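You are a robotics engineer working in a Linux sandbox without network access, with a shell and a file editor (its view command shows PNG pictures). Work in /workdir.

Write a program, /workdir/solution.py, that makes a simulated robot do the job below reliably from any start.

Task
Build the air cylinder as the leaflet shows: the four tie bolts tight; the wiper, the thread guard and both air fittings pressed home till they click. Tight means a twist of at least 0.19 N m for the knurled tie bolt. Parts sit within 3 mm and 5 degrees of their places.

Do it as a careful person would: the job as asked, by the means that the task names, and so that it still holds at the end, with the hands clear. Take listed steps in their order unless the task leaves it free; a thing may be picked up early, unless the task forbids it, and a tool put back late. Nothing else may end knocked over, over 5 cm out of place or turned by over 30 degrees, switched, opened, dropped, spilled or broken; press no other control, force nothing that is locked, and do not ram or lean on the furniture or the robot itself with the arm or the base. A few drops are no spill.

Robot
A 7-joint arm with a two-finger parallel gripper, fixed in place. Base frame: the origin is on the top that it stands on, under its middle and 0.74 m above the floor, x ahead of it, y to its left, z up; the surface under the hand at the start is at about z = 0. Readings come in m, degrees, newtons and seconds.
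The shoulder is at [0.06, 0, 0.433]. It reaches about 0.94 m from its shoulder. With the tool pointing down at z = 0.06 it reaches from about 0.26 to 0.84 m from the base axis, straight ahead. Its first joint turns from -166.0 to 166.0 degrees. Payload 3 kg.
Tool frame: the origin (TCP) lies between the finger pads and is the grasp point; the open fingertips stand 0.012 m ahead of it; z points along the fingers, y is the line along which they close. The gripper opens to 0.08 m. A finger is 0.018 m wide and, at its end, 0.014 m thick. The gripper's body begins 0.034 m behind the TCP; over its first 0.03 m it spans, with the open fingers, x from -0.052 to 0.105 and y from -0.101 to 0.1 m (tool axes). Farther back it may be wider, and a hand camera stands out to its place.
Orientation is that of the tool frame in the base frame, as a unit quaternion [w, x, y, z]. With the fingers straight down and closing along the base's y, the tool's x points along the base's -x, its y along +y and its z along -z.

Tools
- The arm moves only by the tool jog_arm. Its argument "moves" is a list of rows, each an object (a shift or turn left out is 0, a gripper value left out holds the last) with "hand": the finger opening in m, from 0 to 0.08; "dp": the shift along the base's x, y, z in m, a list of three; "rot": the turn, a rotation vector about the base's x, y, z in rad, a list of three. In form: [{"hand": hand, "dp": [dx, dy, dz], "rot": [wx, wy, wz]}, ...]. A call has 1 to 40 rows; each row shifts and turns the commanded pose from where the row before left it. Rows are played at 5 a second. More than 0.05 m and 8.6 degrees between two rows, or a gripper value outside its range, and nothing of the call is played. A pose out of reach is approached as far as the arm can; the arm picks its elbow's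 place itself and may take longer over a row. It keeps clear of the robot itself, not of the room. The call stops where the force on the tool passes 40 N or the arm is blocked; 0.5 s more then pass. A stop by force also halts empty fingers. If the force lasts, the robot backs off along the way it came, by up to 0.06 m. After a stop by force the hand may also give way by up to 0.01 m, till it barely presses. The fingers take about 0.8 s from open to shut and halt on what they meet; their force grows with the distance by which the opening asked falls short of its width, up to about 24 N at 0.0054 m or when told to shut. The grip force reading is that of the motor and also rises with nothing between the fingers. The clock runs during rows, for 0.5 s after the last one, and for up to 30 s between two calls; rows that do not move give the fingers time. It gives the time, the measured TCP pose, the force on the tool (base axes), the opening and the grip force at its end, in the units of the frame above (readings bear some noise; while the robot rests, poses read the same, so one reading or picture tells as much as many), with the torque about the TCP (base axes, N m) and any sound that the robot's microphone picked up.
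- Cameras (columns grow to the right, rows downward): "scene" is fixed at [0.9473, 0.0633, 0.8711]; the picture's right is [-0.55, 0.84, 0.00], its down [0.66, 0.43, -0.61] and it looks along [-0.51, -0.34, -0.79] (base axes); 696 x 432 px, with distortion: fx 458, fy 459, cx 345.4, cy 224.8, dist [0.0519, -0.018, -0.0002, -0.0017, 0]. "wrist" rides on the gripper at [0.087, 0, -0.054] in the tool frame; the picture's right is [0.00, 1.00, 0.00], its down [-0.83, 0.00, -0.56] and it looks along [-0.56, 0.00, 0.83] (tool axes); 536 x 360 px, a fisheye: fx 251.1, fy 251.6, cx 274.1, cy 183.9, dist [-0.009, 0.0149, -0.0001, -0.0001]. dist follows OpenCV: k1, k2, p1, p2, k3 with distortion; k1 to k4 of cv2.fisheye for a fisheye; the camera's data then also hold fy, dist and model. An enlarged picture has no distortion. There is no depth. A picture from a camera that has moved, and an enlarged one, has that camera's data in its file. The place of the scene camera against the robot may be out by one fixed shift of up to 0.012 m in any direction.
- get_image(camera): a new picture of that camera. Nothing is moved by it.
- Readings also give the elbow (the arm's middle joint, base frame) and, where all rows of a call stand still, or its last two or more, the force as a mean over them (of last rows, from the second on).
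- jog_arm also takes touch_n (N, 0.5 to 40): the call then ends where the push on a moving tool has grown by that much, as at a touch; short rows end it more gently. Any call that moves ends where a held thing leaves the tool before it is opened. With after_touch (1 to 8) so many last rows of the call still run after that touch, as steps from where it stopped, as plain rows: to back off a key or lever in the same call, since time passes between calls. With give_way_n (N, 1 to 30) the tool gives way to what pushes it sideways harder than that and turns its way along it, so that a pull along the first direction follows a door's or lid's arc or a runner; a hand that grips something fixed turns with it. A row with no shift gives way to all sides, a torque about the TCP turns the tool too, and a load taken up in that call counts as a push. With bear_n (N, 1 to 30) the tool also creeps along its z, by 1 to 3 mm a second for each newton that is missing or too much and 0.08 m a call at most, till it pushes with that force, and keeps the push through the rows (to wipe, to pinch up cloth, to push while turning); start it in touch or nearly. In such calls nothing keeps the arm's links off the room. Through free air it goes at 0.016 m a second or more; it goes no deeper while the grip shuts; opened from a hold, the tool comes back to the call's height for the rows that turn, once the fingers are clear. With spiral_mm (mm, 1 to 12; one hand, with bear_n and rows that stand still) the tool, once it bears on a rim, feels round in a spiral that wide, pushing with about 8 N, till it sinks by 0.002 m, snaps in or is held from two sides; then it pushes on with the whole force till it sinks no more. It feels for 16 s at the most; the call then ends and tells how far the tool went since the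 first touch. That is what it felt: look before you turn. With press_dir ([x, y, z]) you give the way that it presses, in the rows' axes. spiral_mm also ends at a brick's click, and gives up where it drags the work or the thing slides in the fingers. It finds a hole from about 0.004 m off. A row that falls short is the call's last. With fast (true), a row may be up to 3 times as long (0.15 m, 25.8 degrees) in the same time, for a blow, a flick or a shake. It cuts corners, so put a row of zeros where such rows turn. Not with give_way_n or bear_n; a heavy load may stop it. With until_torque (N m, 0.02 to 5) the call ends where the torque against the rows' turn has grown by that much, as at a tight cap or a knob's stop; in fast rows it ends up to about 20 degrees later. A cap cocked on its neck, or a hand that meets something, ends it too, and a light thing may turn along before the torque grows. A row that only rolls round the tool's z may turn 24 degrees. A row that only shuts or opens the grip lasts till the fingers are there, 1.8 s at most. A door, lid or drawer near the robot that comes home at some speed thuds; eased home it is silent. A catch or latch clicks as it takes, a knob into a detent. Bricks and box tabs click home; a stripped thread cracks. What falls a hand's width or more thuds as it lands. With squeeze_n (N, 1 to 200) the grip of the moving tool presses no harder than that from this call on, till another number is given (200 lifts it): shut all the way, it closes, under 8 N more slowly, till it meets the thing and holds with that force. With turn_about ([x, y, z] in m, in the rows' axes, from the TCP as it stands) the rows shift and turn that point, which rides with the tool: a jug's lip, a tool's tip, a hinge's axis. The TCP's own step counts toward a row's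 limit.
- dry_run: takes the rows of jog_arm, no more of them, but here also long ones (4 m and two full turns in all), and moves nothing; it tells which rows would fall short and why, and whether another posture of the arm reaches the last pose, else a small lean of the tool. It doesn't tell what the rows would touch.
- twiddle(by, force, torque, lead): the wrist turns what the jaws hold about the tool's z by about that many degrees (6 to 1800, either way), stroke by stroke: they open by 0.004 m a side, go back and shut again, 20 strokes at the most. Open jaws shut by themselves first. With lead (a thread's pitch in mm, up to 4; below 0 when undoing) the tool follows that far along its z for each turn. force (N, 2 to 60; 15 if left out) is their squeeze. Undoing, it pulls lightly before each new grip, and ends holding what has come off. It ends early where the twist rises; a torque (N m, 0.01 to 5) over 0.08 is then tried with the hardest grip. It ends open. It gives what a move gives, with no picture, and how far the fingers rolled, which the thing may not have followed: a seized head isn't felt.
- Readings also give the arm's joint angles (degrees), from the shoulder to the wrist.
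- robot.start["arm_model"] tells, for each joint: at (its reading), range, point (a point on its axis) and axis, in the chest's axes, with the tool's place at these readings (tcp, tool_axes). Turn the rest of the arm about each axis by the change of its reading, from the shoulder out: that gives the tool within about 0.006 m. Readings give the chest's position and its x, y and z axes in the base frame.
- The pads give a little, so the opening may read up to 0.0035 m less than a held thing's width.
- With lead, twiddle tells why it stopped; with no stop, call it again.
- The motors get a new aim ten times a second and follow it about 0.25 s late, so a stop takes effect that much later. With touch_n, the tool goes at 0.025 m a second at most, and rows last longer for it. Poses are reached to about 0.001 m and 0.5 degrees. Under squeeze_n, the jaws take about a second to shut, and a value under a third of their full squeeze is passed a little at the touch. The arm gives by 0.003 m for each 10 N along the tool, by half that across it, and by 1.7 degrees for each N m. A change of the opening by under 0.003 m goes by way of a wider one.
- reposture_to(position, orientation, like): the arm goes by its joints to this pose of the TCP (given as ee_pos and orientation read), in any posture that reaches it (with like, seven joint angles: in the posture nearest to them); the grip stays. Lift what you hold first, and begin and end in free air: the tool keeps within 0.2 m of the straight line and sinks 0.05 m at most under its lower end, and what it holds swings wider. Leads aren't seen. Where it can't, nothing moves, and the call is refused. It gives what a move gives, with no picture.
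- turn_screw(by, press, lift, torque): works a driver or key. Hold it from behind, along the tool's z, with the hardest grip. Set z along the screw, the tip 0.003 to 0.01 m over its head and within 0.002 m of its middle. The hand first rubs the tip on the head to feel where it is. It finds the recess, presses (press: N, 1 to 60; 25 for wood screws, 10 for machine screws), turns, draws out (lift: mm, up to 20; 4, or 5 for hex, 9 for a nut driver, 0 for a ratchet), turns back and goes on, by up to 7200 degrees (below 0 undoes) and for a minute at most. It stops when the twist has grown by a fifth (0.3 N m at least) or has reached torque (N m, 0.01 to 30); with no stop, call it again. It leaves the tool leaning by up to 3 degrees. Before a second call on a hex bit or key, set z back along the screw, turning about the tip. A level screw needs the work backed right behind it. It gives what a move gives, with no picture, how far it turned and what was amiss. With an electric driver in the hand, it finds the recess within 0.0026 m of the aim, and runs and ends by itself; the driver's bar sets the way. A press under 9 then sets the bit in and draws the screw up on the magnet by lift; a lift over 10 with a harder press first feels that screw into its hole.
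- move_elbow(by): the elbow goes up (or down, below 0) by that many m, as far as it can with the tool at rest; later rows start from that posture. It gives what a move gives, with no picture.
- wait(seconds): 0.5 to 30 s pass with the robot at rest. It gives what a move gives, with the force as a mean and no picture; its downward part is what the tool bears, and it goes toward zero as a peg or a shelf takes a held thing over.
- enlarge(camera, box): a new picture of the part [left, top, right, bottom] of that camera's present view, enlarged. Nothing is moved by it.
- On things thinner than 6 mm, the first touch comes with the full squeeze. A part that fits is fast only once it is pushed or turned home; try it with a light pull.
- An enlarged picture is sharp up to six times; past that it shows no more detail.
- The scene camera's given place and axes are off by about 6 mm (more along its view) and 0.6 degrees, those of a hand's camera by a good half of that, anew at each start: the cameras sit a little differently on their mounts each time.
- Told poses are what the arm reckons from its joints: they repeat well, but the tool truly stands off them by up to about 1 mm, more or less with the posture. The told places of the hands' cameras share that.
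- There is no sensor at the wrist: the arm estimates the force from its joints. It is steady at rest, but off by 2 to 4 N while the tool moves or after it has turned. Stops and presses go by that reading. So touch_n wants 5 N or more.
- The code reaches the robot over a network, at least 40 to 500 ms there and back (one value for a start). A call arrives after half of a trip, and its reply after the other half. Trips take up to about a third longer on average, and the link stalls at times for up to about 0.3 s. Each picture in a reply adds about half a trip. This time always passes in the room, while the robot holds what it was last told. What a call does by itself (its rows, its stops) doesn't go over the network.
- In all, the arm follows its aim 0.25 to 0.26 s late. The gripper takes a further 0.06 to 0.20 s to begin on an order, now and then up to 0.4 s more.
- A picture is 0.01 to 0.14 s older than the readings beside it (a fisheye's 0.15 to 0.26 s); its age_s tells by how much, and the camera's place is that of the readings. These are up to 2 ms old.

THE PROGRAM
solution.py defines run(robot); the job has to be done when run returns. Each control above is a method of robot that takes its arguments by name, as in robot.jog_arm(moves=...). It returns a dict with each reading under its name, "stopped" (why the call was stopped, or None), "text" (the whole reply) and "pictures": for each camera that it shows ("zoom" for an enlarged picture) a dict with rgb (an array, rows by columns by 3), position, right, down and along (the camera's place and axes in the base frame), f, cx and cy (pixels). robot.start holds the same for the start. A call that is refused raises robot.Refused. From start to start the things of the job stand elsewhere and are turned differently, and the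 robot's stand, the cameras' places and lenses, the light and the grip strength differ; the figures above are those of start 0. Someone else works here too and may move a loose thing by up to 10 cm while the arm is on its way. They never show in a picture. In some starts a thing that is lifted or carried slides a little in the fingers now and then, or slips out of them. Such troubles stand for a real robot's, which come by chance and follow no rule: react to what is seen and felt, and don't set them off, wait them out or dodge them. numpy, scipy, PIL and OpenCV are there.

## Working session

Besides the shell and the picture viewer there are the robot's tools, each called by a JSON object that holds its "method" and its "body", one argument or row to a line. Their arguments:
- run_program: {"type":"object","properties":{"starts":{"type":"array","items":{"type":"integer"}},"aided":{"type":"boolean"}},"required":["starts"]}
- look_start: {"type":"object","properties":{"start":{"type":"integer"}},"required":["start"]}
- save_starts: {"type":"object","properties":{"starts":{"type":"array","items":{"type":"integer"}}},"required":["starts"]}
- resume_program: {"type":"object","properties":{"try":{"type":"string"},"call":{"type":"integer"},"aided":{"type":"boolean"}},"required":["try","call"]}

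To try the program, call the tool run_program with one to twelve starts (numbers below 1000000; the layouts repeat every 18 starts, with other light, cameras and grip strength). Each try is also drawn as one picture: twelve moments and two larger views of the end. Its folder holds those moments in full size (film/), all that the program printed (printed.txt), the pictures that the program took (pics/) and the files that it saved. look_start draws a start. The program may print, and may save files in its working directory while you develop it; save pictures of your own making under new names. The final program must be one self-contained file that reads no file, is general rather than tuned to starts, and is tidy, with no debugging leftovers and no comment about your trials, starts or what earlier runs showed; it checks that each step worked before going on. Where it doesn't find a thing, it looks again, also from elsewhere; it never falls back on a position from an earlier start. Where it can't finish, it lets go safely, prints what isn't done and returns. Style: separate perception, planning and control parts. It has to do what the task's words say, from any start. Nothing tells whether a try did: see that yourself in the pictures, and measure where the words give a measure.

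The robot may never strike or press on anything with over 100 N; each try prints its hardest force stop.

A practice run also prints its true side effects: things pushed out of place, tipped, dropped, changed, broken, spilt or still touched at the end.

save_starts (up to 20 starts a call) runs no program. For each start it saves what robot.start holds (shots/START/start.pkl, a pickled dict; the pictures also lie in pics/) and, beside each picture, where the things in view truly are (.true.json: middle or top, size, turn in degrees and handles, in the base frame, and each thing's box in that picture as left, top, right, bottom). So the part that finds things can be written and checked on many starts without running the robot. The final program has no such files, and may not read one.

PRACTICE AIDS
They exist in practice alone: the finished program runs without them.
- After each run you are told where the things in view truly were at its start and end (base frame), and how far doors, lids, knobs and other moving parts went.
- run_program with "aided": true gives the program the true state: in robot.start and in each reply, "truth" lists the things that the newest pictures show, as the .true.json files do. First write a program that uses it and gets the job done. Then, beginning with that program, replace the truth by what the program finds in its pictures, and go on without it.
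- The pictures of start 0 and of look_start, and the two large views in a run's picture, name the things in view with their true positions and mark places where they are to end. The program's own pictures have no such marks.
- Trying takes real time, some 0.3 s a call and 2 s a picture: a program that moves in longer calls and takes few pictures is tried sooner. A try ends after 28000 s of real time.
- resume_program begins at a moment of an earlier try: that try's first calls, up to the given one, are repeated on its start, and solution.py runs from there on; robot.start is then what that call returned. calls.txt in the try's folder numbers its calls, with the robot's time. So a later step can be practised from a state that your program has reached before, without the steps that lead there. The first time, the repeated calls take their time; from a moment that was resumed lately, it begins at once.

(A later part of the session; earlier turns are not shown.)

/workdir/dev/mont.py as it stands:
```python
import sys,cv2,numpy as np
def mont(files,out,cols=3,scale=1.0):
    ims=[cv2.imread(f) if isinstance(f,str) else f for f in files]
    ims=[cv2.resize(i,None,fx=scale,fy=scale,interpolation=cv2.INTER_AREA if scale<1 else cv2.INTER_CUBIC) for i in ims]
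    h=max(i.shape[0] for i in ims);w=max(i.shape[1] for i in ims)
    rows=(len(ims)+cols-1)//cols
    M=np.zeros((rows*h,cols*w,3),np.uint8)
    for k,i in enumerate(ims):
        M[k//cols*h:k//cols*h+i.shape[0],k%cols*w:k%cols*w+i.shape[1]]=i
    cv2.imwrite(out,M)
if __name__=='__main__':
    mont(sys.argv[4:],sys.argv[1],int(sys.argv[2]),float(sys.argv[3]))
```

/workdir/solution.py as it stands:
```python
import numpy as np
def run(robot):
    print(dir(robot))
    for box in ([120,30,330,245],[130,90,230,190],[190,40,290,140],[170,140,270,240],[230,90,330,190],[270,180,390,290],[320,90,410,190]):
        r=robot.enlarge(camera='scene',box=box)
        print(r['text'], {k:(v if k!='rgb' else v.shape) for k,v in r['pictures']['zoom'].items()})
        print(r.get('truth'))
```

```bash
cd /workdir; cat > dev/base.py <<'E'
import numpy as np, cv2, time, pickle, json
from scipy.spatial.transform import Rotation as Rot

def quat_to_mat(q):
    return Rot.from_quat([q[1],q[2],q[3],q[0]]).as_matrix()
def mat_to_quat(R):
    x,y,z,w=Rot.from_matrix(R).as_quat(); return [float(w),float(x),float(y),float(z)]
DOWN=np.diag([-1.,1.,-1.])
def Rz(d): return Rot.from_euler('z',d,degrees=True).as_matrix()
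def Ry(d): return Rot.from_euler('y',d,degrees=True).as_matrix()
def Rx(d): return Rot.from_euler('x',d,degrees=True).as_matrix()
def down(yaw,pitch=0): return Rz(yaw)@Ry(pitch)@DOWN
class Cam:
    def __init__(s,p):
        s.rgb=p.get('rgb'); s.pos=np.array(p['position'],float)
        s.R=np.array([p['right'],p['down'],p['along']],float)
        s.K=np.array([[p['f'],0,p['cx']],[0,p.get('fy',p['f']),p['cy']],[0,0,1.]])
        s.model=p.get('model'); s.dist=np.array(p.get('dist',[0]*5),float)
    def project(s,P):
        P=np.asarray(P,float); c=(P.reshape(-1,3)-s.pos)@s.R.T
        if s.model=='fisheye':
            r=np.hypot(c[:,0],c[:,1]); t=np.arctan2(r,c[:,2]); k=s.dist
            td=t*(1+k[0]*t**2+k[1]*t**4+k[2]*t**6+k[3]*t**8)
            n=c[:,:2]*(td/np.maximum(r,1e-12))[:,None]
            uv=n*[s.K[0,0],s.K[1,1]]+s.K[:2,2]
        else:
            uv=cv2.projectPoints(c,np.zeros(3),np.zeros(3),s.K,s.dist)[0][:,0]
        return uv.reshape(P.shape[:-1]+(2,))
    def rays(s,uv):
        uv=np.asarray(uv,float).reshape(-1,1,2)
        n=(cv2.fisheye.undistortPoints(uv,s.K,s.dist) if s.model=='fisheye' else cv2.undistortPoints(uv,s.K,s.dist))[:,0]
        d=np.c_[n,np.ones(len(n))]@s.R
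        return d/np.linalg.norm(d,axis=1)[:,None]
    def at_z(s,uv,z):
        d=s.rays(uv); return s.pos+d*((z-s.pos[2])/d[:,2])[:,None]
class Arm:
    def __init__(s,robot):
        s.r=robot; s.last=robot.start
        s.p=np.array(robot.start['ee_pos']); s.R=quat_to_mat(robot.start['orientation'])
    def rows(s,p0,R0,p1,R1,step=0.045,ang=8):
        dp=np.array(p1)-p0; rv=Rot.from_matrix(R1@R0.T).as_rotvec()
        n=int(max(1,np.ceil(np.linalg.norm(dp)/step),np.ceil(np.degrees(np.linalg.norm(rv))/ang)))
        return [{'dp':(dp/n).tolist(),'rot':(rv/n).tolist()} for _ in range(n)]
    def jog(s,rows,**kw):
        r=s.r.jog_arm(moves=rows,**kw); return s.take(r)
    def take(s,r):
        s.last=r; s.p=np.array(r['ee_pos']); s.R=quat_to_mat(r['orientation']); return r
    def go(s,p=None,R=None,hand=None,step=0.045,**kw):
        p=s.p if p is None else p; R=s.R if R is None else R
        rows=s.rows(s.p,s.R,p,R,step)
        if hand is not None: rows[0]['hand']=hand
        for i in range(0,len(rows),40):
            r=s.jog(rows[i:i+40],**kw)
            if r['stopped']: print('STOP',r['stopped']); break
        return r
E
python3 - <<'E'
import sys; sys.path.insert(0,'dev')
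from base import *
d=pickle.load(open('shots/1/start.pkl','rb'))
c=Cam(d['pictures']['scene'])
print(c.at_z([[223,171],[346,110]],0))
for s in range(18):
    d=pickle.load(open(f'shots/{s}/start.pkl','rb'))
    print(s,d['ee_pos'],d['orientation'],d['joint angles'],d['chest position'],d['arm_model']['point'][0],d['pictures']['scene']['position'],d['pictures']['scene']['f'],d['pictures']['wrist']['f'],d['pictures']['wrist']['rgb'].shape, (d['pictures']['wrist']['position']-d['ee_pos']).round(4),d['pictures']['wrist']['along'],d['pictures']['wrist'].get('model'))
E
```

```text
[[0.55027953 0.63609638 0.        ]
 [0.54411715 0.22701323 0.        ]]
0 [0.3822, -0.3333, 0.3419] [0.001, 0.001, 1.0, -0.001] [-45.8, -7.2, -0.2, 141.3, -0.1, 45.8, -45.9] [0.0001, -0.0001, 0.4329] [0.06, 0.0, 0.0] [0.9473 0.0633 0.8711] 458.0 251.1 (360, 536, 3) [-0.0868 -0.0006  0.0529] [ 0.5638 -0.0031 -0.8259] fisheye
1 [0.2031, 0.4235, 0.2821] [0.0, 0.0, 1.0, -0.001] [69.7, -2.6, 1.7, 146.8, 0.1, 35.9, 71.2] [0.0, -0.0, 0.4332] [0.06, 0.0, 0.0] [0.0997 0.4709 1.1062] 384.2 251.1 (360, 536, 3) [-0.0871  0.0004  0.0529] [ 0.5613  0.0011 -0.8277] fisheye
2 [0.2882, 0.3218, 0.3135] [0.0, 0.0, 1.0, 0.0] [52.5, -15.6, 2.3, 155.1, 1.0, 40.4, 53.9] [-0.0, 0.0, 0.433] [0.06, 0.0, 0.0] [-0.0899  1.0499  0.6737] 497.8 251.1 (360, 536, 3) [-0.0867 -0.0005  0.0534] [ 5.619e-01  8.000e-04 -8.272e-01] fisheye
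3 [0.4877, 0.2751, 0.325] [0.0, 0.0, 1.0, 0.0] [32.3, 1.6, 0.5, 133.6, 0.0, 44.8, 32.8] [-0.0, 0.0, 0.4329] [0.06, 0.0, 0.0] [-0.1885  0.9141  0.6356] 440.1 251.1 (360, 536, 3) [-0.0871 -0.0006  0.053 ] [ 5.619e-01  4.000e-04 -8.273e-01] fisheye
4 [0.2765, 0.4148, 0.3568] [0.0, 0.0, 1.0, 0.0] [59.2, -8.0, 3.2, 139.6, 0.6, 48.3, 62.0] [-0.0, -0.0001, 0.433] [0.06, 0.0, 0.0] [-0.0622  1.1492  0.6601] 502.5 251.1 (360, 536, 3) [-0.0869  0.0003  0.0531] [ 0.5618 -0.0019 -0.8273] fisheye
5 [0.4884, -0.1462, 0.359] [0.0, 0.0, 1.0, 0.0] [19.3, -13.6, -37.9, 142.1, -11.0, 49.3, -10.6] [-0.0, 0.0, 0.433] [0.06, 0.0, 0.0] [0.5074 0.7478 0.7247] 478.7 251.1 (360, 536, 3) [-0.0866  0.0004  0.0529] [ 5.611e-01  1.000e-04 -8.277e-01] fisheye
6 [0.5092, 0.2326, 0.2981] [0.0, 0.0, 1.0, 0.0] [26.9, 4.1, 0.5, 135.2, -0.1, 40.7, 27.4] [-0.0001, -0.0001, 0.4329] [0.06, 0.0, 0.0] [ 0.005  -0.2798  0.9427] 559.6 251.1 (360, 536, 3) [-0.0859  0.0001  0.0525] [ 5.629e-01 -4.000e-04 -8.265e-01] fisheye
7 [0.2237, 0.3372, 0.3896] [0.0, 0.0, 1.0, 0.0] [62.9, -27.8, 1.2, 153.1, 0.6, 54.7, 63.6] [0.0, -0.0, 0.433] [0.06, 0.0, 0.0] [0.1506 0.0466 1.0484] 453.7 251.1 (360, 536, 3) [-0.0863 -0.0003  0.0531] [ 0.5627  0.001  -0.8267] fisheye
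8 [0.407, 0.188, 0.38] [0.001, 0.0, 1.0, 0.0] [25.6, -23.1, 2.8, 150.7, 1.4, 52.3, 27.4] [0.0001, 0.0, 0.4331] [0.06, 0.0, 0.0] [0.0095 0.446  1.0773] 427.8 251.1 (360, 536, 3) [-0.0864 -0.0004  0.0529] [ 5.640e-01  4.000e-04 -8.258e-01] fisheye
9 [0.2924, -0.3485, 0.3643] [0.0, 0.0, 1.0, 0.001] [-56.2, -17.0, -0.1, 147.8, 0.0, 49.4, -56.3] [0.0, 0.0, 0.433] [0.06, 0.0, 0.0] [1.0915 0.3209 0.7369] 463.3 251.1 (360, 536, 3) [-0.0868  0.0004  0.0529] [ 0.562   0.0019 -0.8271] fisheye
10 [0.4784, -0.0842, 0.2856] [0.001, -0.003, 1.0, -0.001] [23.0, -7.6, -35.3, 150.5, -7.7, 35.9, -6.1] [-0.0, 0.0, 0.4331] [0.06, 0.0, 0.0] [0.5706 0.7519 0.8006] 483.4 251.1 (360, 536, 3) [-0.0871 -0.0002  0.0531] [ 0.5634  0.0022 -0.8262] fisheye
11 [0.4152, 0.2502, 0.3891] [0.0, -0.001, 1.0, -0.001] [42.1, -16.6, -6.8, 143.1, -2.4, 53.5, 36.9] [-0.0001, -0.0001, 0.433] [0.06, 0.0, 0.0] [-0.0731  0.3021  1.0911] 494.6 251.1 (360, 536, 3) [-0.087  -0.0003  0.0532] [ 0.5615  0.0029 -0.8275] fisheye
12 [0.4998, 0.0763, 0.2984] [0.0, 0.0, 1.0, 0.0] [8.0, -4.9, 1.9, 146.5, 0.3, 38.4, 9.7] [-0.0, 0.0001, 0.4328] [0.06, 0.0, 0.0] [0.69   0.8638 0.6554] 591.8 251.1 (360, 536, 3) [-0.0864  0.0004  0.0527] [ 5.620e-01  8.000e-04 -8.272e-01] fisheye
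13 [0.1363, 0.4646, 0.3409] [0.0, 0.0, 1.0, 0.0] [76.5, -5.9, 4.1, 140.0, 0.6, 45.9, 80.2] [0.0001, 0.0001, 0.433] [0.06, 0.0, 0.0] [-0.2212  1.0197  0.6743] 586.2 251.1 (360, 536, 3) [-0.0862 -0.0001  0.0532] [ 0.5626 -0.0013 -0.8268] fisheye
14 [0.4837, 0.0385, 0.3754] [0.0, 0.0, 1.0, 0.0] [3.5, -17.0, 1.7, 145.9, 0.6, 51.1, 4.7] [-0.0, -0.0001, 0.4331] [0.06, 0.0, 0.0] [0.0459 0.4913 1.0633] 411.9 251.1 (360, 536, 3) [-0.0872  0.0002  0.0529] [ 5.623e-01 -7.000e-04 -8.269e-01] fisheye
15 [0.5239, 0.1293, 0.3571] [0.0, 0.0, 1.0, 0.0] [13.3, -5.7, 2.2, 137.0, 0.3, 48.7, 15.4] [-0.0, -0.0001, 0.4331] [0.06, 0.0, 0.0] [-0.233   0.8205  0.8341] 404.6 251.1 (360, 536, 3) [-0.0864  0.0002  0.0532] [ 5.641e-01 -3.000e-04 -8.257e-01] fisheye
16 [0.4124, 0.1166, 0.3092] [0.0, 0.0, 1.0, 0.0] [16.3, -19.2, 2.2, 159.4, 1.1, 39.8, 17.5] [-0.0, -0.0001, 0.433] [0.06, 0.0, 0.0] [-0.0706  0.4027  1.0859] 480.3 251.1 (360, 536, 3) [-0.0862  0.      0.053 ] [ 0.5618  0.0012 -0.8272] fisheye
17 [0.3714, -0.3125, 0.2898] [0.0, 0.0, 1.0, 0.0] [-43.6, -4.6, -1.6, 147.8, -0.2, 36.9, -45.0] [0.0, -0.0001, 0.433] [0.06, 0.0, 0.0] [0.2529 0.2443 1.1614] 525.1 251.1 (360, 536, 3) [-0.0861 -0.0002  0.053 ] [ 5.619e-01  2.000e-04 -8.272e-01] fisheye
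```

```bash
cd /workdir; cat > dev/t1.py <<'E'
def zoom_at(robot,cam,P,half):
    u,v=cam.project(P)
    box=[max(0,u-half*1.49),max(0,v-half),min(535,u+half*1.49),min(359,v+half)]
    r=robot.enlarge(camera='wrist',box=[int(round(b)) for b in box])
    print(r['text'], {k:(v if k!='rgb' else v.shape) for k,v in r['pictures']['zoom'].items()})
    return r
def run(robot):
    a=Arm(robot)
    r=a.go([0.45,0.43,0.36],down(0,-35))
    print(r['text']); print(r.keys())
    r=robot.get_image(camera='wrist')
    print(r['text']); print(r.keys())
    robot.enlarge(camera='wrist',box=[110,10,440,230])
    for v in (20,70,120,170):
        for u in (130,200,270,340):
            robot.enlarge(camera='wrist',box=[u,v,u+89,v+60])
E
cat dev/base.py dev/t1.py > solution.py
```

```text
(no output)
```

{"method": "run_program", "body": {
  "starts": [1]
}}

```text
start 1: the program ran to its end; ended at 9 s after 19 calls; force stops 0; side effects: none; picture: runs/004_start1/film.png
truly, at the start (base frame, m): barrel seal middle [0.144, 0.618, 0.012], turned -122.0 degrees; yellow end stop middle [0.036, 0.673, 0.007], turned 37.0 degrees; cylinder barrel middle [0.434, 0.646, 0.045], turned 66.0 degrees; piston rod middle [0.358, 0.785, 0.075], turned 151.0 degrees; sensor ring middle [0.167, 0.8, 0.005], turned 117.0 degrees; stroke spacer middle [0.314, 0.664, 0.009], turned -71.0 degrees; bumper ring middle [0.494, 0.486, 0.005], turned 81.0 degrees; cylinder head middle [0.146, 0.462, 0.021], turned -24.0 degrees; bronze rod bush middle [0.48, 0.222, 0.014], turned 127.0 degrees; knurled tie bolt middle [0.411, 0.272, 0.077], turned -107.0 degrees; knurled tie bolt middle [0.391, 0.213, 0.077], turned -107.0 degrees; knurled tie bolt middle [0.375, 0.157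, 0.077], turned -107.0 degrees; knurled tie bolt middle [0.356, 0.098, 0.077], turned -107.0 degrees; rod wiper middle [0.561, 0.14, 0.009], turned -39.0 degrees; red thread guard middle [0.248, 0.727, 0.01], turned -13.0 degrees; green air fitting middle [0.344, 0.26, 0.045], turned -107.0 degrees
truly, at the end (base frame, m): barrel seal middle [0.144, 0.618, 0.012], turned -122.0 degrees; yellow end stop middle [0.036, 0.673, 0.007], turned 37.0 degrees; cylinder barrel middle [0.434, 0.646, 0.045], turned 66.0 degrees; piston rod middle [0.358, 0.785, 0.075], turned 151.0 degrees; sensor ring middle [0.167, 0.8, 0.005], turned 117.0 degrees; stroke spacer middle [0.314, 0.664, 0.009], turned -71.0 degrees; bumper ring middle [0.494, 0.486, 0.005], turned 81.0 degrees; cylinder head middle [0.146, 0.462, 0.021], turned -24.0 degrees; bronze rod bush middle [0.48, 0.222, 0.014], turned 127.0 degrees; knurled tie bolt middle [0.411, 0.272, 0.077], turned -107.0 degrees; knurled tie bolt middle [0.391, 0.213, 0.077], turned -107.0 degrees; knurled tie bolt middle [0.375, 0.157, 0.077], turned -107.0 degrees; knurled tie bolt middle [0.356, 0.098, 0.077], turned -107.0 degrees; rod wiper middle [0.561, 0.14, 0.009], turned -39.0 degrees; red thread guard middle [0.248, 0.727, 0.01], turned -13.0 degrees; air cylinder leaflet middle [0.646, 0.436, 0.133], turned -91.0 degrees
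clock: 1.9
ee_pos: [0.4501, 0.4295, 0.3604]
orientation: [0.299, 0.001, 0.954, 0.0]
contact_force: [-1.8, -1.0, 0.0]
moment: [-0.06, -0.21, -0.02]
opening: 0.0801
grip_force: 0.0
joint angles: [56.1, 4.4, -5.0, 129.9, -52.3, 33.7, 92.9]
elbow: [0.125, 0.0839, 0.742]
joints allow a turn about the tool's z of: [20.0, -300.0]
chest position: [0.0, -0.0, 0.4332]
chest axes: [[1.0, 0.0, 0.0], [0.0, 1.0, 0.0], [0.0, 0.0, 1.0]]
dict_keys(['stopped', 'text', 'clock', 'ee_pos', 'orientation', 'contact_force', 'moment', 'opening', 'grip_force', 'joint angles', 'elbow', "joints allow a turn about the tool's z of", 'chest position', 'chest axes', 'pictures'])
taken
dict_keys(['stopped', 'text', 'taken', 'pictures'])
```

```bash
cd /workdir; ls runs/004_start1/pics; python3 - <<'E'
import sys; sys.path.insert(0,'dev')
from mont import *
import glob
f=sorted(glob.glob('runs/004_start1/pics/*zoom.png'))
im=[cv2.imread(x)[::-1,::-1] for x in f]
cv2.imwrite('pics/l0.png',cv2.resize(im[0],None,fx=2,fy=2,interpolation=cv2.INTER_CUBIC))
mont(im[1:][::-1],'pics/l1.png',4,0.9)
E
```

```text
000_scene.json
000_scene.png
000_wrist.json
000_wrist.png
002_wrist.json
002_wrist.png
003_zoom.json
003_zoom.png
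004_zoom.json
004_zoom.png
005_zoom.json
005_zoom.png
006_zoom.json
006_zoom.png
007_zoom.json
007_zoom.png
008_zoom.json
008_zoom.png
009_zoom.json
009_zoom.png
010_zoom.json
010_zoom.png
012_zoom.json
012_zoom.png
013_zoom.json
013_zoom.png
014_zoom.json
014_zoom.png
015_zoom.json
015_zoom.png
016_zoom.json
016_zoom.png
017_zoom.json
017_zoom.png
018_zoom.json
018_zoom.png
019_zoom.json
019_zoom.png
020_zoom.json
020_zoom.png
```

View /workdir/pics/l0.png

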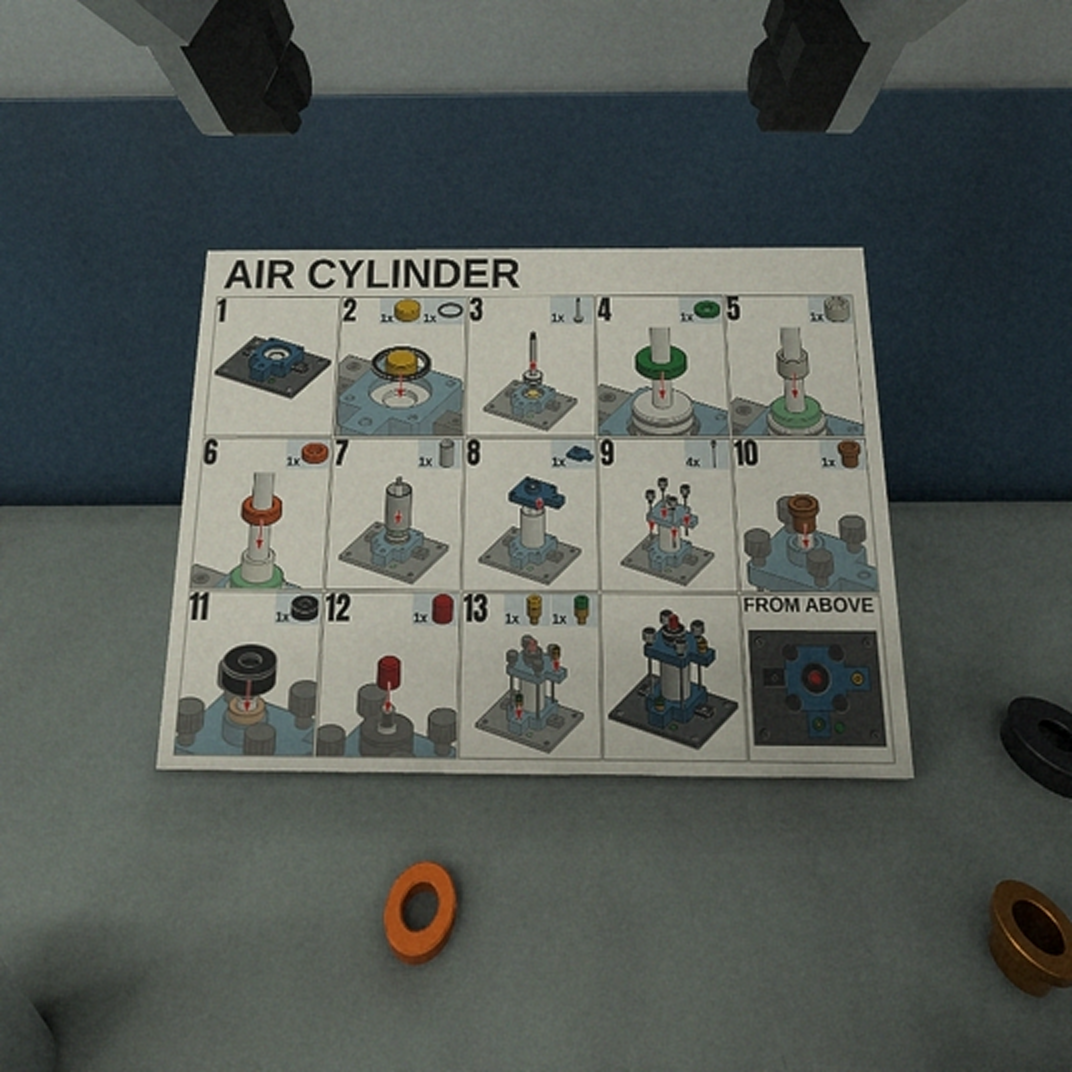

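View /workdir/pics/l1.png

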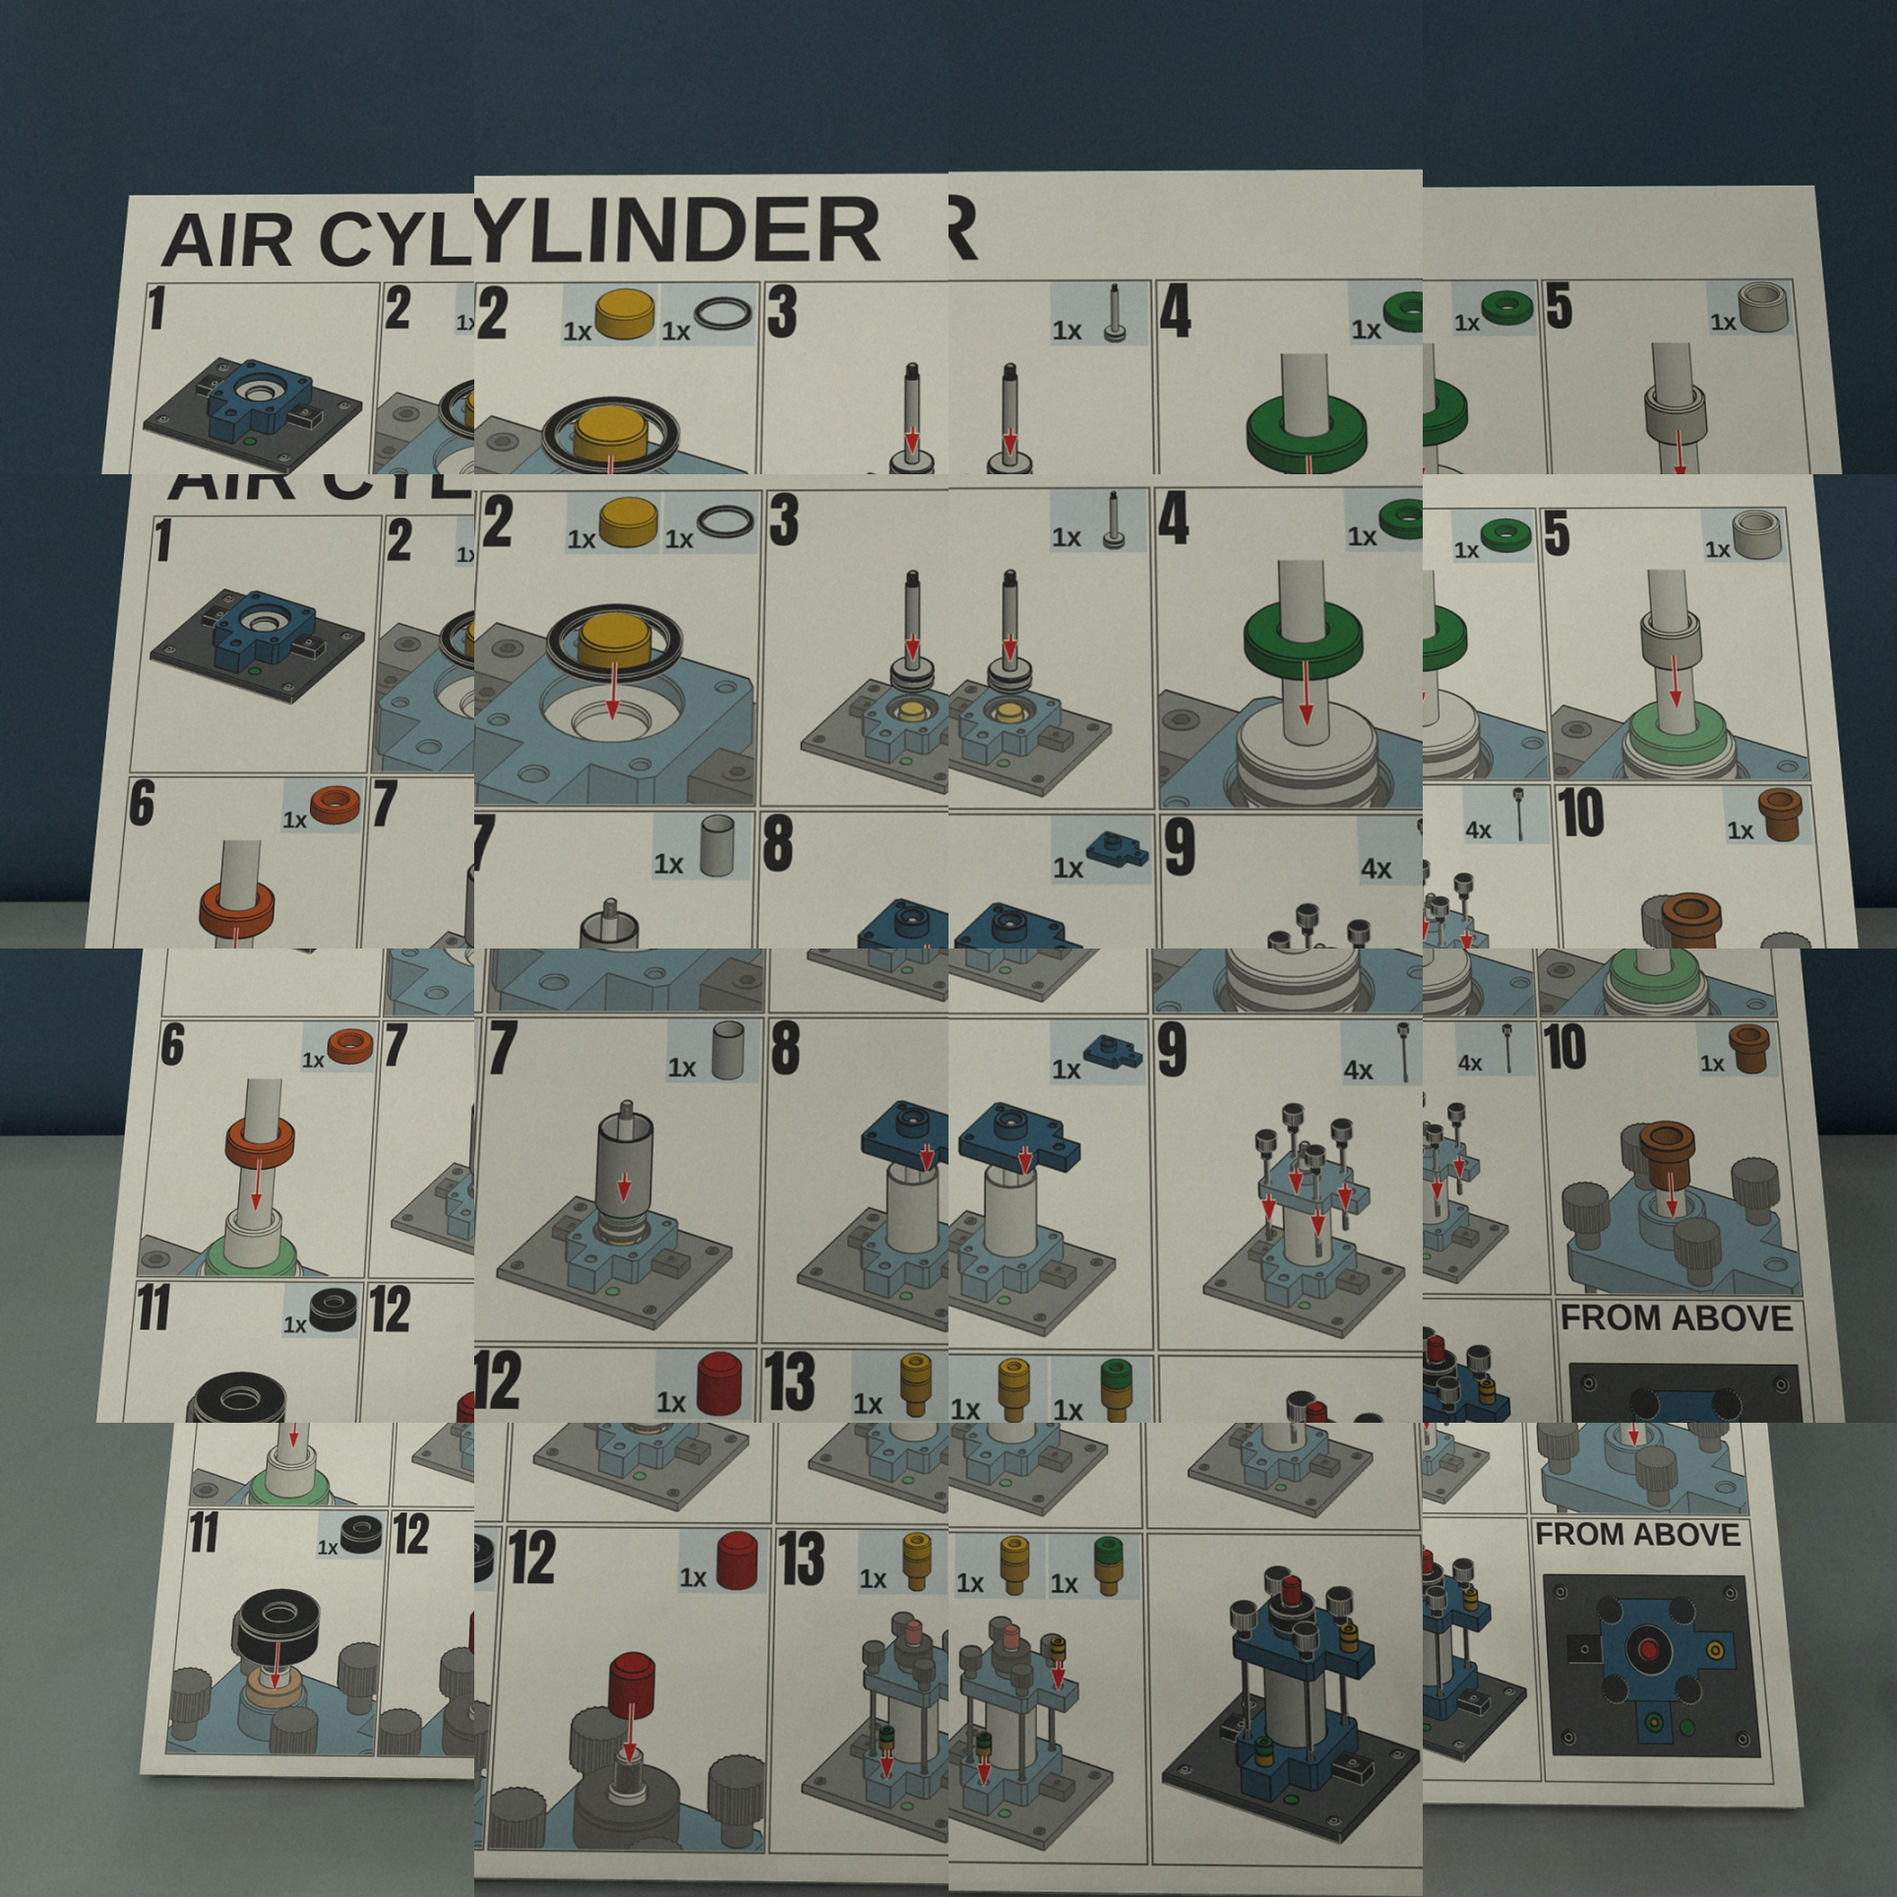

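```bash
cd /workdir; cat runs/004_start1/pics/005_zoom.json; echo; cat runs/004_start1/pics/003_zoom.json; echo;  cat runs/004_start1/pics/002_wrist.json; echo; python3 - <<'E'
import sys; sys.path.insert(0,'dev')
from base import *
for s in range(18):
    T=json.load(open(f'shots/{s}/pics/000_scene.true.json'))['things']+json.load(open(f'shots/{s}/pics/000_wrist.true.json'))['things']
    D={}
    for t in T: D[(t['name'],tuple(t['centre']))]=t
    print(s,' '.join(f"{k[0].split()[-1][:4] if 'ring' not in k[0] else k[0][:4]}:{np.hypot(k[1][0]-.06,k[1][1]):.2f}/{np.degrees(np.arctan2(k[1][1],k[1][0]-.06)):.0f}" for k in sorted(D)))
    if s in(0,1,6,8,11,17): print({k[0]:t['size'] for k,t in D.items()})
E
python3 -c "import matplotlib; print(matplotlib.__version__)"; pip list 2>/dev/null
```

```text
{"position": [0.3471, 0.4303, 0.3538], "right": [0.0004, 1.0, 0.0044], "down": [0.3564, -0.0042, 0.9343], "along": [0.9344, 0.0011, -0.3564], "f": 1251.2, "cx": 448.7, "cy": 1037.9, "age_s": 0.214}
{"position": [0.3472, 0.4303, 0.3539], "right": [0.0004, 1.0, 0.0045], "down": [0.3562, -0.0044, 0.9344], "along": [0.9345, 0.0011, -0.3562], "f": 278.1, "cx": 265.8, "cy": 378.6, "age_s": 0.213}
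{"position": [0.3475, 0.4302, 0.3539], "right": [0.0008, 1.0, 0.0042], "down": [0.3564, -0.0042, 0.9343], "along": [0.9344, 0.0006, -0.3564], "f": 251.1, "cx": 274.1, "cy": 183.9, "fy": 251.6, "dist": [-0.009, 0.0149, -0.0001, -0.0001], "model": "fisheye", "age_s": 0.228}
0 seal:0.48/-22 bush:0.43/-99 bump:0.71/-19 barr:0.56/-53 head:0.34/-28 fitt:0.39/-66 bolt:0.45/-87 bolt:0.44/-79 bolt:0.45/-72 bolt:0.46/-64 rod:0.78/-23 guar:0.64/-46 wipe:0.29/-66 sens:0.77/-38 spac:0.45/-10 stop:0.62/-30
{'barrel seal': [0.057, 0.057, 0.004], 'yellow end stop': [0.03, 0.03, 0.014], 'cylinder barrel': [0.057, 0.057, 0.09], 'piston rod': [0.049, 0.049, 0.15], 'sensor ring': [0.042, 0.042, 0.009], 'stroke spacer': [0.026, 0.026, 0.018], 'bumper ring': [0.032, 0.032, 0.01], 'cylinder head': [0.124, 0.088, 0.041], 'bronze rod bush': [0.03, 0.03, 0.028], 'knurled tie bolt': [0.025, 0.025, 0.145], 'rod wiper': [0.044, 0.044, 0.018], 'red thread guard': [0.019, 0.019, 0.02], 'green air fitting': [0.017, 0.017, 0.032]}
1 seal:0.62/82 bush:0.48/28 bump:0.65/48 barr:0.75/60 head:0.47/79 fitt:0.39/42 bolt:0.31/18 bolt:0.35/26 bolt:0.39/33 bolt:0.44/38 rod:0.84/69 guar:0.75/76 wipe:0.52/16 sens:0.81/82 spac:0.71/69 stop:0.67/92
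{'barrel seal': [0.057, 0.057, 0.004], 'yellow end stop': [0.03, 0.03, 0.014], 'cylinder barrel': [0.057, 0.057, 0.09], 'piston rod': [0.049, 0.049, 0.15], 'sensor ring': [0.042, 0.042, 0.009], 'stroke spacer': [0.026, 0.026, 0.018], 'bumper ring': [0.032, 0.032, 0.01], 'cylinder head': [0.124, 0.088, 0.041], 'bronze rod bush': [0.03, 0.03, 0.028], 'knurled tie bolt': [0.025, 0.025, 0.145], 'rod wiper': [0.044, 0.044, 0.018], 'red thread guard': [0.019, 0.019, 0.02], 'green air fitting': [0.017, 0.017, 0.032]}
2 seal:0.51/67 bush:0.44/-26 bump:0.66/60 barr:0.41/26 head:0.19/24 fitt:0.31/7 bolt:0.38/-18 bolt:0.37/-9 bolt:0.37/0 bolt:0.38/10 rod:0.57/56 guar:0.73/60 wipe:0.19/-34 sens:0.30/73 spac:0.43/39 stop:0.77/73
3 seal:0.55/67 bush:0.29/65 bump:0.65/79 barr:0.66/54 head:0.47/29 fitt:0.33/18 bolt:0.37/-8 bolt:0.37/2 bolt:0.38/10 bolt:0.40/19 rod:0.80/56 guar:0.46/78 wipe:0.55/-2 sens:0.74/61 spac:0.53/37 stop:0.40/70
4 seal:0.59/71 bush:0.33/34 bump:0.79/52 barr:0.75/65 head:0.34/79 fitt:0.38/26 bolt:0.44/27 bolt:0.42/19 bolt:0.42/11 bolt:0.42/3 rod:0.70/90 guar:0.57/81 wipe:0.13/3 sens:0.67/51 spac:0.68/63 stop:0.68/81
5 seal:0.56/15 bush:0.26/-70 bump:0.71/19 barr:0.33/33 head:0.15/-22 fitt:0.39/-45 bolt:0.43/-67 bolt:0.43/-58 bolt:0.44/-51 bolt:0.45/-43 rod:0.67/10 guar:0.55/-8 wipe:0.59/-65 sens:0.46/-19 spac:0.27/10 stop:0.26/-23
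6 seal:0.44/55 bush:0.22/-47 bump:0.53/46 barr:0.43/18 head:0.25/-6 fitt:0.38/-13 bolt:0.43/-6 bolt:0.44/-14 bolt:0.47/-21 bolt:0.50/-27 rod:0.70/45 guar:0.45/71 wipe:0.33/-41 sens:0.69/69 fitt:0.43/-28 stop:0.53/71
{'barrel seal': [0.057, 0.057, 0.004], 'yellow end stop': [0.03, 0.03, 0.014], 'cylinder barrel': [0.057, 0.057, 0.09], 'piston rod': [0.049, 0.049, 0.15], 'sensor ring': [0.042, 0.042, 0.009], 'bumper ring': [0.032, 0.032, 0.01], 'cylinder head': [0.124, 0.088, 0.041], 'bronze rod bush': [0.03, 0.03, 0.028], 'knurled tie bolt': [0.025, 0.025, 0.145], 'rod wiper': [0.044, 0.044, 0.018], 'red thread guard': [0.019, 0.019, 0.02], 'green air fitting': [0.017, 0.017, 0.032], 'yellow air fitting': [0.017, 0.017, 0.032]}
7 seal:0.52/59 bush:0.27/63 bump:0.62/47 barr:0.73/68 head:0.18/28 fitt:0.38/14 bolt:0.44/18 bolt:0.44/10 bolt:0.44/2 bolt:0.45/-6 rod:0.75/62 guar:0.65/55 wipe:0.28/-22 sens:0.34/68 spac:0.67/51 stop:0.55/51
8 seal:0.55/69 bush:0.33/40 bump:0.49/87 barr:0.71/66 head:0.17/37 fitt:0.34/8 bolt:0.38/-17 bolt:0.38/-8 bolt:0.39/1 bolt:0.41/9 rod:0.85/53 guar:0.61/63 wipe:0.54/4 sens:0.70/73 spac:0.31/65 stop:0.33/78
{'barrel seal': [0.057, 0.057, 0.004], 'yellow end stop': [0.03, 0.03, 0.014], 'cylinder barrel': [0.057, 0.057, 0.09], 'piston rod': [0.049, 0.049, 0.15], 'sensor ring': [0.042, 0.042, 0.009], 'stroke spacer': [0.026, 0.026, 0.018], 'bumper ring': [0.032, 0.032, 0.01], 'cylinder head': [0.124, 0.088, 0.041], 'bronze rod bush': [0.03, 0.03, 0.028], 'knurled tie bolt': [0.025, 0.025, 0.145], 'rod wiper': [0.044, 0.044, 0.018], 'red thread guard': [0.019, 0.019, 0.02], 'green air fitting': [0.017, 0.017, 0.032]}
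9 seal:0.57/-12 bush:0.29/-64 bump:0.67/-15 barr:0.63/-28 head:0.22/-32 fitt:0.36/-73 bolt:0.41/-96 bolt:0.41/-87 bolt:0.41/-79 bolt:0.43/-71 rod:0.84/-21 guar:0.71/-6 wipe:0.39/-56 sens:0.32/-13 spac:0.63/-20 stop:0.39/-11
10 seal:0.55/20 bush:0.16/-72 bump:0.75/25 barr:0.51/-12 head:0.37/30 fitt:0.30/-17 bolt:0.36/-43 bolt:0.35/-33 bolt:0.35/-24 bolt:0.37/-14 rod:0.69/11 guar:0.66/18 wipe:0.56/-51 sens:0.81/11 spac:0.68/23 stop:0.66/33
11 seal:0.43/74 bush:0.32/-23 bump:0.54/33 barr:0.65/68 head:0.27/77 fitt:0.41/14 bolt:0.46/-7 bolt:0.46/8 bolt:0.47/16 bolt:0.46/1 rod:0.57/81 guar:0.72/72 wipe:0.20/-20 sens:0.50/38 spac:0.72/52 stop:0.78/75
{'barrel seal': [0.057, 0.057, 0.004], 'yellow end stop': [0.03, 0.03, 0.014], 'cylinder barrel': [0.057, 0.057, 0.09], 'piston rod': [0.049, 0.049, 0.15], 'sensor ring': [0.042, 0.042, 0.009], 'stroke spacer': [0.026, 0.026, 0.018], 'bumper ring': [0.032, 0.032, 0.01], 'cylinder head': [0.124, 0.088, 0.041], 'bronze rod bush': [0.03, 0.03, 0.028], 'knurled tie bolt': [0.025, 0.025, 0.145], 'rod wiper': [0.044, 0.044, 0.018], 'red thread guard': [0.019, 0.019, 0.02], 'green air fitting': [0.017, 0.017, 0.032]}
12 seal:0.45/33 bush:0.24/-11 bump:0.52/1 barr:0.61/17 head:0.46/-13 fitt:0.29/-31 bolt:0.34/-60 bolt:0.34/-49 bolt:0.34/-39 bolt:0.36/-29 rod:0.69/29 guar:0.79/8 wipe:0.25/13 sens:0.74/17 spac:0.52/42 stop:0.64/6
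13 seal:0.56/75 bush:0.14/8 bump:0.82/66 barr:0.53/47 head:0.36/89 fitt:0.31/19 bolt:0.37/21 bolt:0.36/12 bolt:0.35/2 bolt:0.36/-8 rod:0.68/64 guar:0.62/59 wipe:0.44/31 sens:0.54/90 spac:0.55/64 stop:0.71/78
14 seal:0.55/70 bush:0.16/-31 bump:0.46/64 barr:0.71/71 head:0.35/75 fitt:0.27/-3 bolt:0.33/-7 bolt:0.33/3 bolt:0.37/-26 bolt:0.35/-17 rod:0.61/55 guar:0.64/80 wipe:0.27/22 sens:0.70/59 spac:0.63/47 stop:0.55/36
15 seal:0.56/73 bush:0.32/37 bump:0.56/66 barr:0.40/76 head:0.28/73 fitt:0.39/18 bolt:0.39/-6 bolt:0.40/3 bolt:0.42/10 bolt:0.45/18 rod:0.70/63 guar:0.68/78 wipe:0.45/33 sens:0.73/83 spac:0.73/73 stop:0.83/62
16 seal:0.45/84 bush:0.15/-17 bump:0.57/48 barr:0.73/78 head:0.23/35 fitt:0.31/17 bolt:0.36/-10 bolt:0.36/9 bolt:0.36/0 bolt:0.38/19 rod:0.65/63 guar:0.62/73 wipe:0.31/-29 sens:0.47/38 spac:0.74/47 stop:0.69/68
17 seal:0.46/21 bush:0.18/-73 bump:0.79/11 barr:0.74/6 head:0.49/-12 fitt:0.41/-50 bolt:0.46/-71 bolt:0.46/-63 bolt:0.46/-56 bolt:0.47/-48 rod:0.32/23 guar:0.63/29 wipe:0.24/-88 sens:0.71/18 spac:0.57/1 stop:0.62/8
{'barrel seal': [0.057, 0.057, 0.004], 'yellow end stop': [0.03, 0.03, 0.014], 'cylinder barrel': [0.057, 0.057, 0.09], 'piston rod': [0.049, 0.049, 0.15], 'sensor ring': [0.042, 0.042, 0.009], 'stroke spacer': [0.026, 0.026, 0.018], 'bumper ring': [0.032, 0.032, 0.01], 'cylinder head': [0.124, 0.088, 0.041], 'bronze rod bush': [0.03, 0.03, 0.028], 'knurled tie bolt': [0.025, 0.025, 0.145], 'rod wiper': [0.044, 0.044, 0.018], 'red thread guard': [0.019, 0.019, 0.02], 'green air fitting': [0.017, 0.017, 0.032]}Traceback (most recent call last):
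  File "<string>", line 1, in <module>
    import matplotlib; print(matplotlib.__version__)
    ^^^^^^^^^^^^^^^^^
ModuleNotFoundError: No module named 'matplotlib'
```

```bash
cd /workdir; cat > dev/t1.py <<'E'
def cam_now(a):
    c=Cam(a.r.start['pictures']['wrist'])
    R0=quat_to_mat(a.r.start['orientation']); p0=np.array(a.r.start['ee_pos'])
    c.pos=a.p+a.R@R0.T@(c.pos-p0); c.R=c.R@R0@a.R.T
    return c
def zoom_at(a,P,size):
    cam=cam_now(a)
    u,v=cam.project(P); half=251*size/2/np.linalg.norm(cam.pos-P)
    box=[max(0,u-half),max(0,v-half),min(535,u+half),min(359,v+half)]
    r=a.r.enlarge(camera='wrist',box=[int(round(b)) for b in box])
    print(np.round(box),r['text'], {k:v for k,v in r['pictures']['zoom'].items() if k in('f','cx','cy')})
    return r
def run(robot):
    a=Arm(robot)
    T={t['name']:np.array(t['centre']) for t in robot.start['truth']}
    robot.enlarge(camera='wrist',box=[130,240,200,310])
    robot.enlarge(camera='wrist',box=[345,240,415,310])
    robot.enlarge(camera='scene',box=[260,0,420,130])
    a.go(hand=0.02); a.jog([{}]*4)
    robot.enlarge(camera='wrist',box=[214,230,334,350])
    a.go(hand=0.0); a.jog([{}]*4)
    robot.enlarge(camera='wrist',box=[214,230,334,350])
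    a.go(hand=0.08)
    T['base']=np.array([0.397,-0.336,0.03])
    for n,size in (('base',.2),('cylinder head',.16),('barrel seal',.1),('stroke spacer',.05),('yellow end stop',.05),('red thread guard',.05),('bumper ring',.05),('sensor ring',.06),('piston rod',.17),('cylinder barrel',.13),('green air fitting',.06),('knurled tie bolt',.18),('rod wiper',.06),('bronze rod bush',.06)):
        P=T[n]; az=np.degrees(np.arctan2(P[1],P[0]-.06))
        z=0.2
        d=(z+.054-P[2])*np.tan(np.radians(34))-.087
        if np.hypot(P[0]-.06,P[1])-d<0.25: az+=90
        p=P-Rz(az)@[d,0,0]; p[2]=z
        a.go(p,down(az)); a.jog([{}]*2)
        print(n,a.p)
        zoom_at(a,P,size)
        if n=='base': zoom_at(a,P,.1)
E
cat dev/base.py dev/t1.py > solution.py
```

```text
(no output)
```

{"method": "run_program", "body": {
  "starts": [0],
  "aided": true
}}

```text
start 0: the program ran to its end; ended at 55 s after 53 calls; force stops 0; side effects: none; picture: runs/005_start0/film.png
truly, at the start (base frame, m): barrel seal middle [0.505, -0.178, 0.012], turned -179.0 degrees; yellow end stop middle [0.591, -0.311, 0.007], turned 67.0 degrees; cylinder barrel middle [0.395, -0.448, 0.045], turned -4.0 degrees; piston rod middle [0.784, -0.301, 0.075], turned -168.0 degrees; sensor ring middle [0.671, -0.472, 0.005], turned 78.0 degrees; stroke spacer middle [0.506, -0.079, 0.009], turned 67.0 degrees; bumper ring middle [0.73, -0.228, 0.005], turned -95.0 degrees; cylinder head middle [0.359, -0.16, 0.021], turned -158.0 degrees; bronze rod bush middle [-0.008, -0.422, 0.014], turned -109.0 degrees; knurled tie bolt middle [0.26, -0.41, 0.077], turned -167.0 degrees; knurled tie bolt middle [0.199, -0.423, 0.077], turned -167.0 degrees; knurled tie bolt middle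 [0.143, -0.437, 0.077], turned -167.0 degrees; knurled tie bolt middle [0.082, -0.45, 0.077], turned -167.0 degrees; rod wiper middle [0.18, -0.267, 0.009], turned 95.0 degrees; red thread guard middle [0.507, -0.46, 0.01], turned -45.0 degrees; green air fitting middle [0.217, -0.359, 0.045], turned -167.0 degrees
truly, at the end (base frame, m): barrel seal middle [0.505, -0.178, 0.012], turned -179.0 degrees; yellow end stop middle [0.591, -0.311, 0.007], turned 67.0 degrees; cylinder barrel middle [0.395, -0.448, 0.045], turned -4.0 degrees; piston rod middle [0.784, -0.301, 0.075], turned -168.0 degrees; sensor ring middle [0.671, -0.472, 0.005], turned 78.0 degrees; stroke spacer middle [0.506, -0.079, 0.009], turned 67.0 degrees; bumper ring middle [0.73, -0.228, 0.005], turned -95.0 degrees; cylinder head middle [0.359, -0.16, 0.021], turned -158.0 degrees; bronze rod bush middle [-0.008, -0.422, 0.014], turned -109.0 degrees; knurled tie bolt middle [0.26, -0.41, 0.077], turned -167.0 degrees; knurled tie bolt middle [0.199, -0.423, 0.077], turned -167.0 degrees; knurled tie bolt middle [0.143, -0.437, 0.077], turned -167.0 degrees; knurled tie bolt middle [0.082, -0.45, 0.077], turned -167.0 degrees; rod wiper middle [0.18, -0.267, 0.009], turned 95.0 degrees; red thread guard middle [0.507, -0.46, 0.01], turned -45.0 degrees; green air fitting middle [0.217, -0.359, 0.045], turned -167.0 degrees
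base [ 0.3513 -0.2909  0.2008]
[182.  90. 368. 276.] 2.61 times; it has an f, cx and cy of its own {'f': 654.3, 'cx': 264.9, 'cy': 270.7}
[228. 136. 321. 229.] 5.63 times; it has an f, cx and cy of its own {'f': 1412.7, 'cx': 265.6, 'cy': 276.2}
cylinder head [ 0.2973 -0.127   0.1999]
[204. 112. 347. 255.] 3.54 times; it has an f, cx and cy of its own {'f': 888.7, 'cx': 262.3, 'cy': 269.4}
barrel seal [ 0.4344 -0.1492  0.1995]
[232. 139. 318. 226.] 6.05 times; it has an f, cx and cy of its own {'f': 1517.9, 'cx': 262.0, 'cy': 276.8}
stroke spacer [ 0.4289 -0.066   0.2   ]
[254. 162. 296. 205.] 7.96 times; it has an f, cx and cy of its own {'f': 1999.5, 'cx': 260.6, 'cy': 270.9}
yellow end stop [ 0.5226 -0.2704  0.1996]
[254. 162. 296. 204.] 7.96 times; it has an f, cx and cy of its own {'f': 1999.5, 'cx': 260.6, 'cy': 275.0}
red thread guard [ 0.4527 -0.4045  0.2007]
[254. 162. 297. 205.] 7.96 times; it has an f, cx and cy of its own {'f': 1999.5, 'cx': 256.5, 'cy': 270.9}
bumper ring [ 0.6542 -0.202   0.2   ]
[254. 161. 296. 203.] 7.96 times; it has an f, cx and cy of its own {'f': 1999.5, 'cx': 260.6, 'cy': 283.3}
sensor ring [ 0.6062 -0.4226  0.1992]
[249. 159. 300. 209.] 7.96 times; it has an f, cx and cy of its own {'f': 1999.5, 'cx': 264.2, 'cy': 266.8}
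piston rod [ 0.7528 -0.2886  0.2007]
[177.  84. 375. 282.] 2.41 times; it has an f, cx and cy of its own {'f': 606.3, 'cx': 262.0, 'cy': 270.7}
cylinder barrel [ 0.3631 -0.4042  0.1995]
[210. 118. 340. 248.] 3.93 times; it has an f, cx and cy of its own {'f': 987.4, 'cx': 264.0, 'cy': 271.6}
green air fitting [ 0.1956 -0.3097  0.2004]
[244. 153. 304. 212.] 7.96 times; it has an f, cx and cy of its own {'f': 1999.5, 'cx': 268.9, 'cy': 279.2}
knurled tie bolt [ 0.0804 -0.4177  0.1998]
[169.  78. 382. 290.] 2.21 times; it has an f, cx and cy of its own {'f': 553.7, 'cx': 263.8, 'cy': 267.6}
rod wiper [ 0.1081 -0.2987  0.2001]
[248. 158. 299. 209.] 7.96 times; it has an f, cx and cy of its own {'f': 1999.5, 'cx': 272.5, 'cy': 270.9}
bronze rod bush [ 0.0039 -0.3483  0.1995]
[249. 157. 301. 209.] 7.96 times; it has an f, cx and cy of its own {'f': 1999.5, 'cx': 260.6, 'cy': 275.0}
```

```bash
cd /workdir; ls runs/005_start0/pics/*zoom.png; python3 - <<'E'
import sys; sys.path.insert(0,'dev')
from mont import *
import glob
f=sorted(glob.glob('runs/005_start0/pics/*zoom.png'))
g=lambda x:(255*(cv2.imread(x)/255.)**0.7).astype(np.uint8)
mont([g(x) for x in f[:5]],'pics/a.png',3,0.9)
mont([g(x)[::-1,::-1] for x in f[5:11]],'pics/b.png',3,1.15)
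mont([g(x)[::-1,::-1] for x in f[11:]],'pics/c.png',3,1)
E
```

```text
runs/005_start0/pics/001_zoom.png
runs/005_start0/pics/002_zoom.png
runs/005_start0/pics/003_zoom.png
runs/005_start0/pics/006_zoom.png
runs/005_start0/pics/010_zoom.png
runs/005_start0/pics/014_zoom.png
runs/005_start0/pics/015_zoom.png
runs/005_start0/pics/019_zoom.png
runs/005_start0/pics/022_zoom.png
runs/005_start0/pics/026_zoom.png
runs/005_start0/pics/029_zoom.png
runs/005_start0/pics/033_zoom.png
runs/005_start0/pics/036_zoom.png
runs/005_start0/pics/040_zoom.png
runs/005_start0/pics/043_zoom.png
runs/005_start0/pics/047_zoom.png
runs/005_start0/pics/050_zoom.png
runs/005_start0/pics/054_zoom.png
runs/005_start0/pics/058_zoom.png
runs/005_start0/pics/062_zoom.png
```

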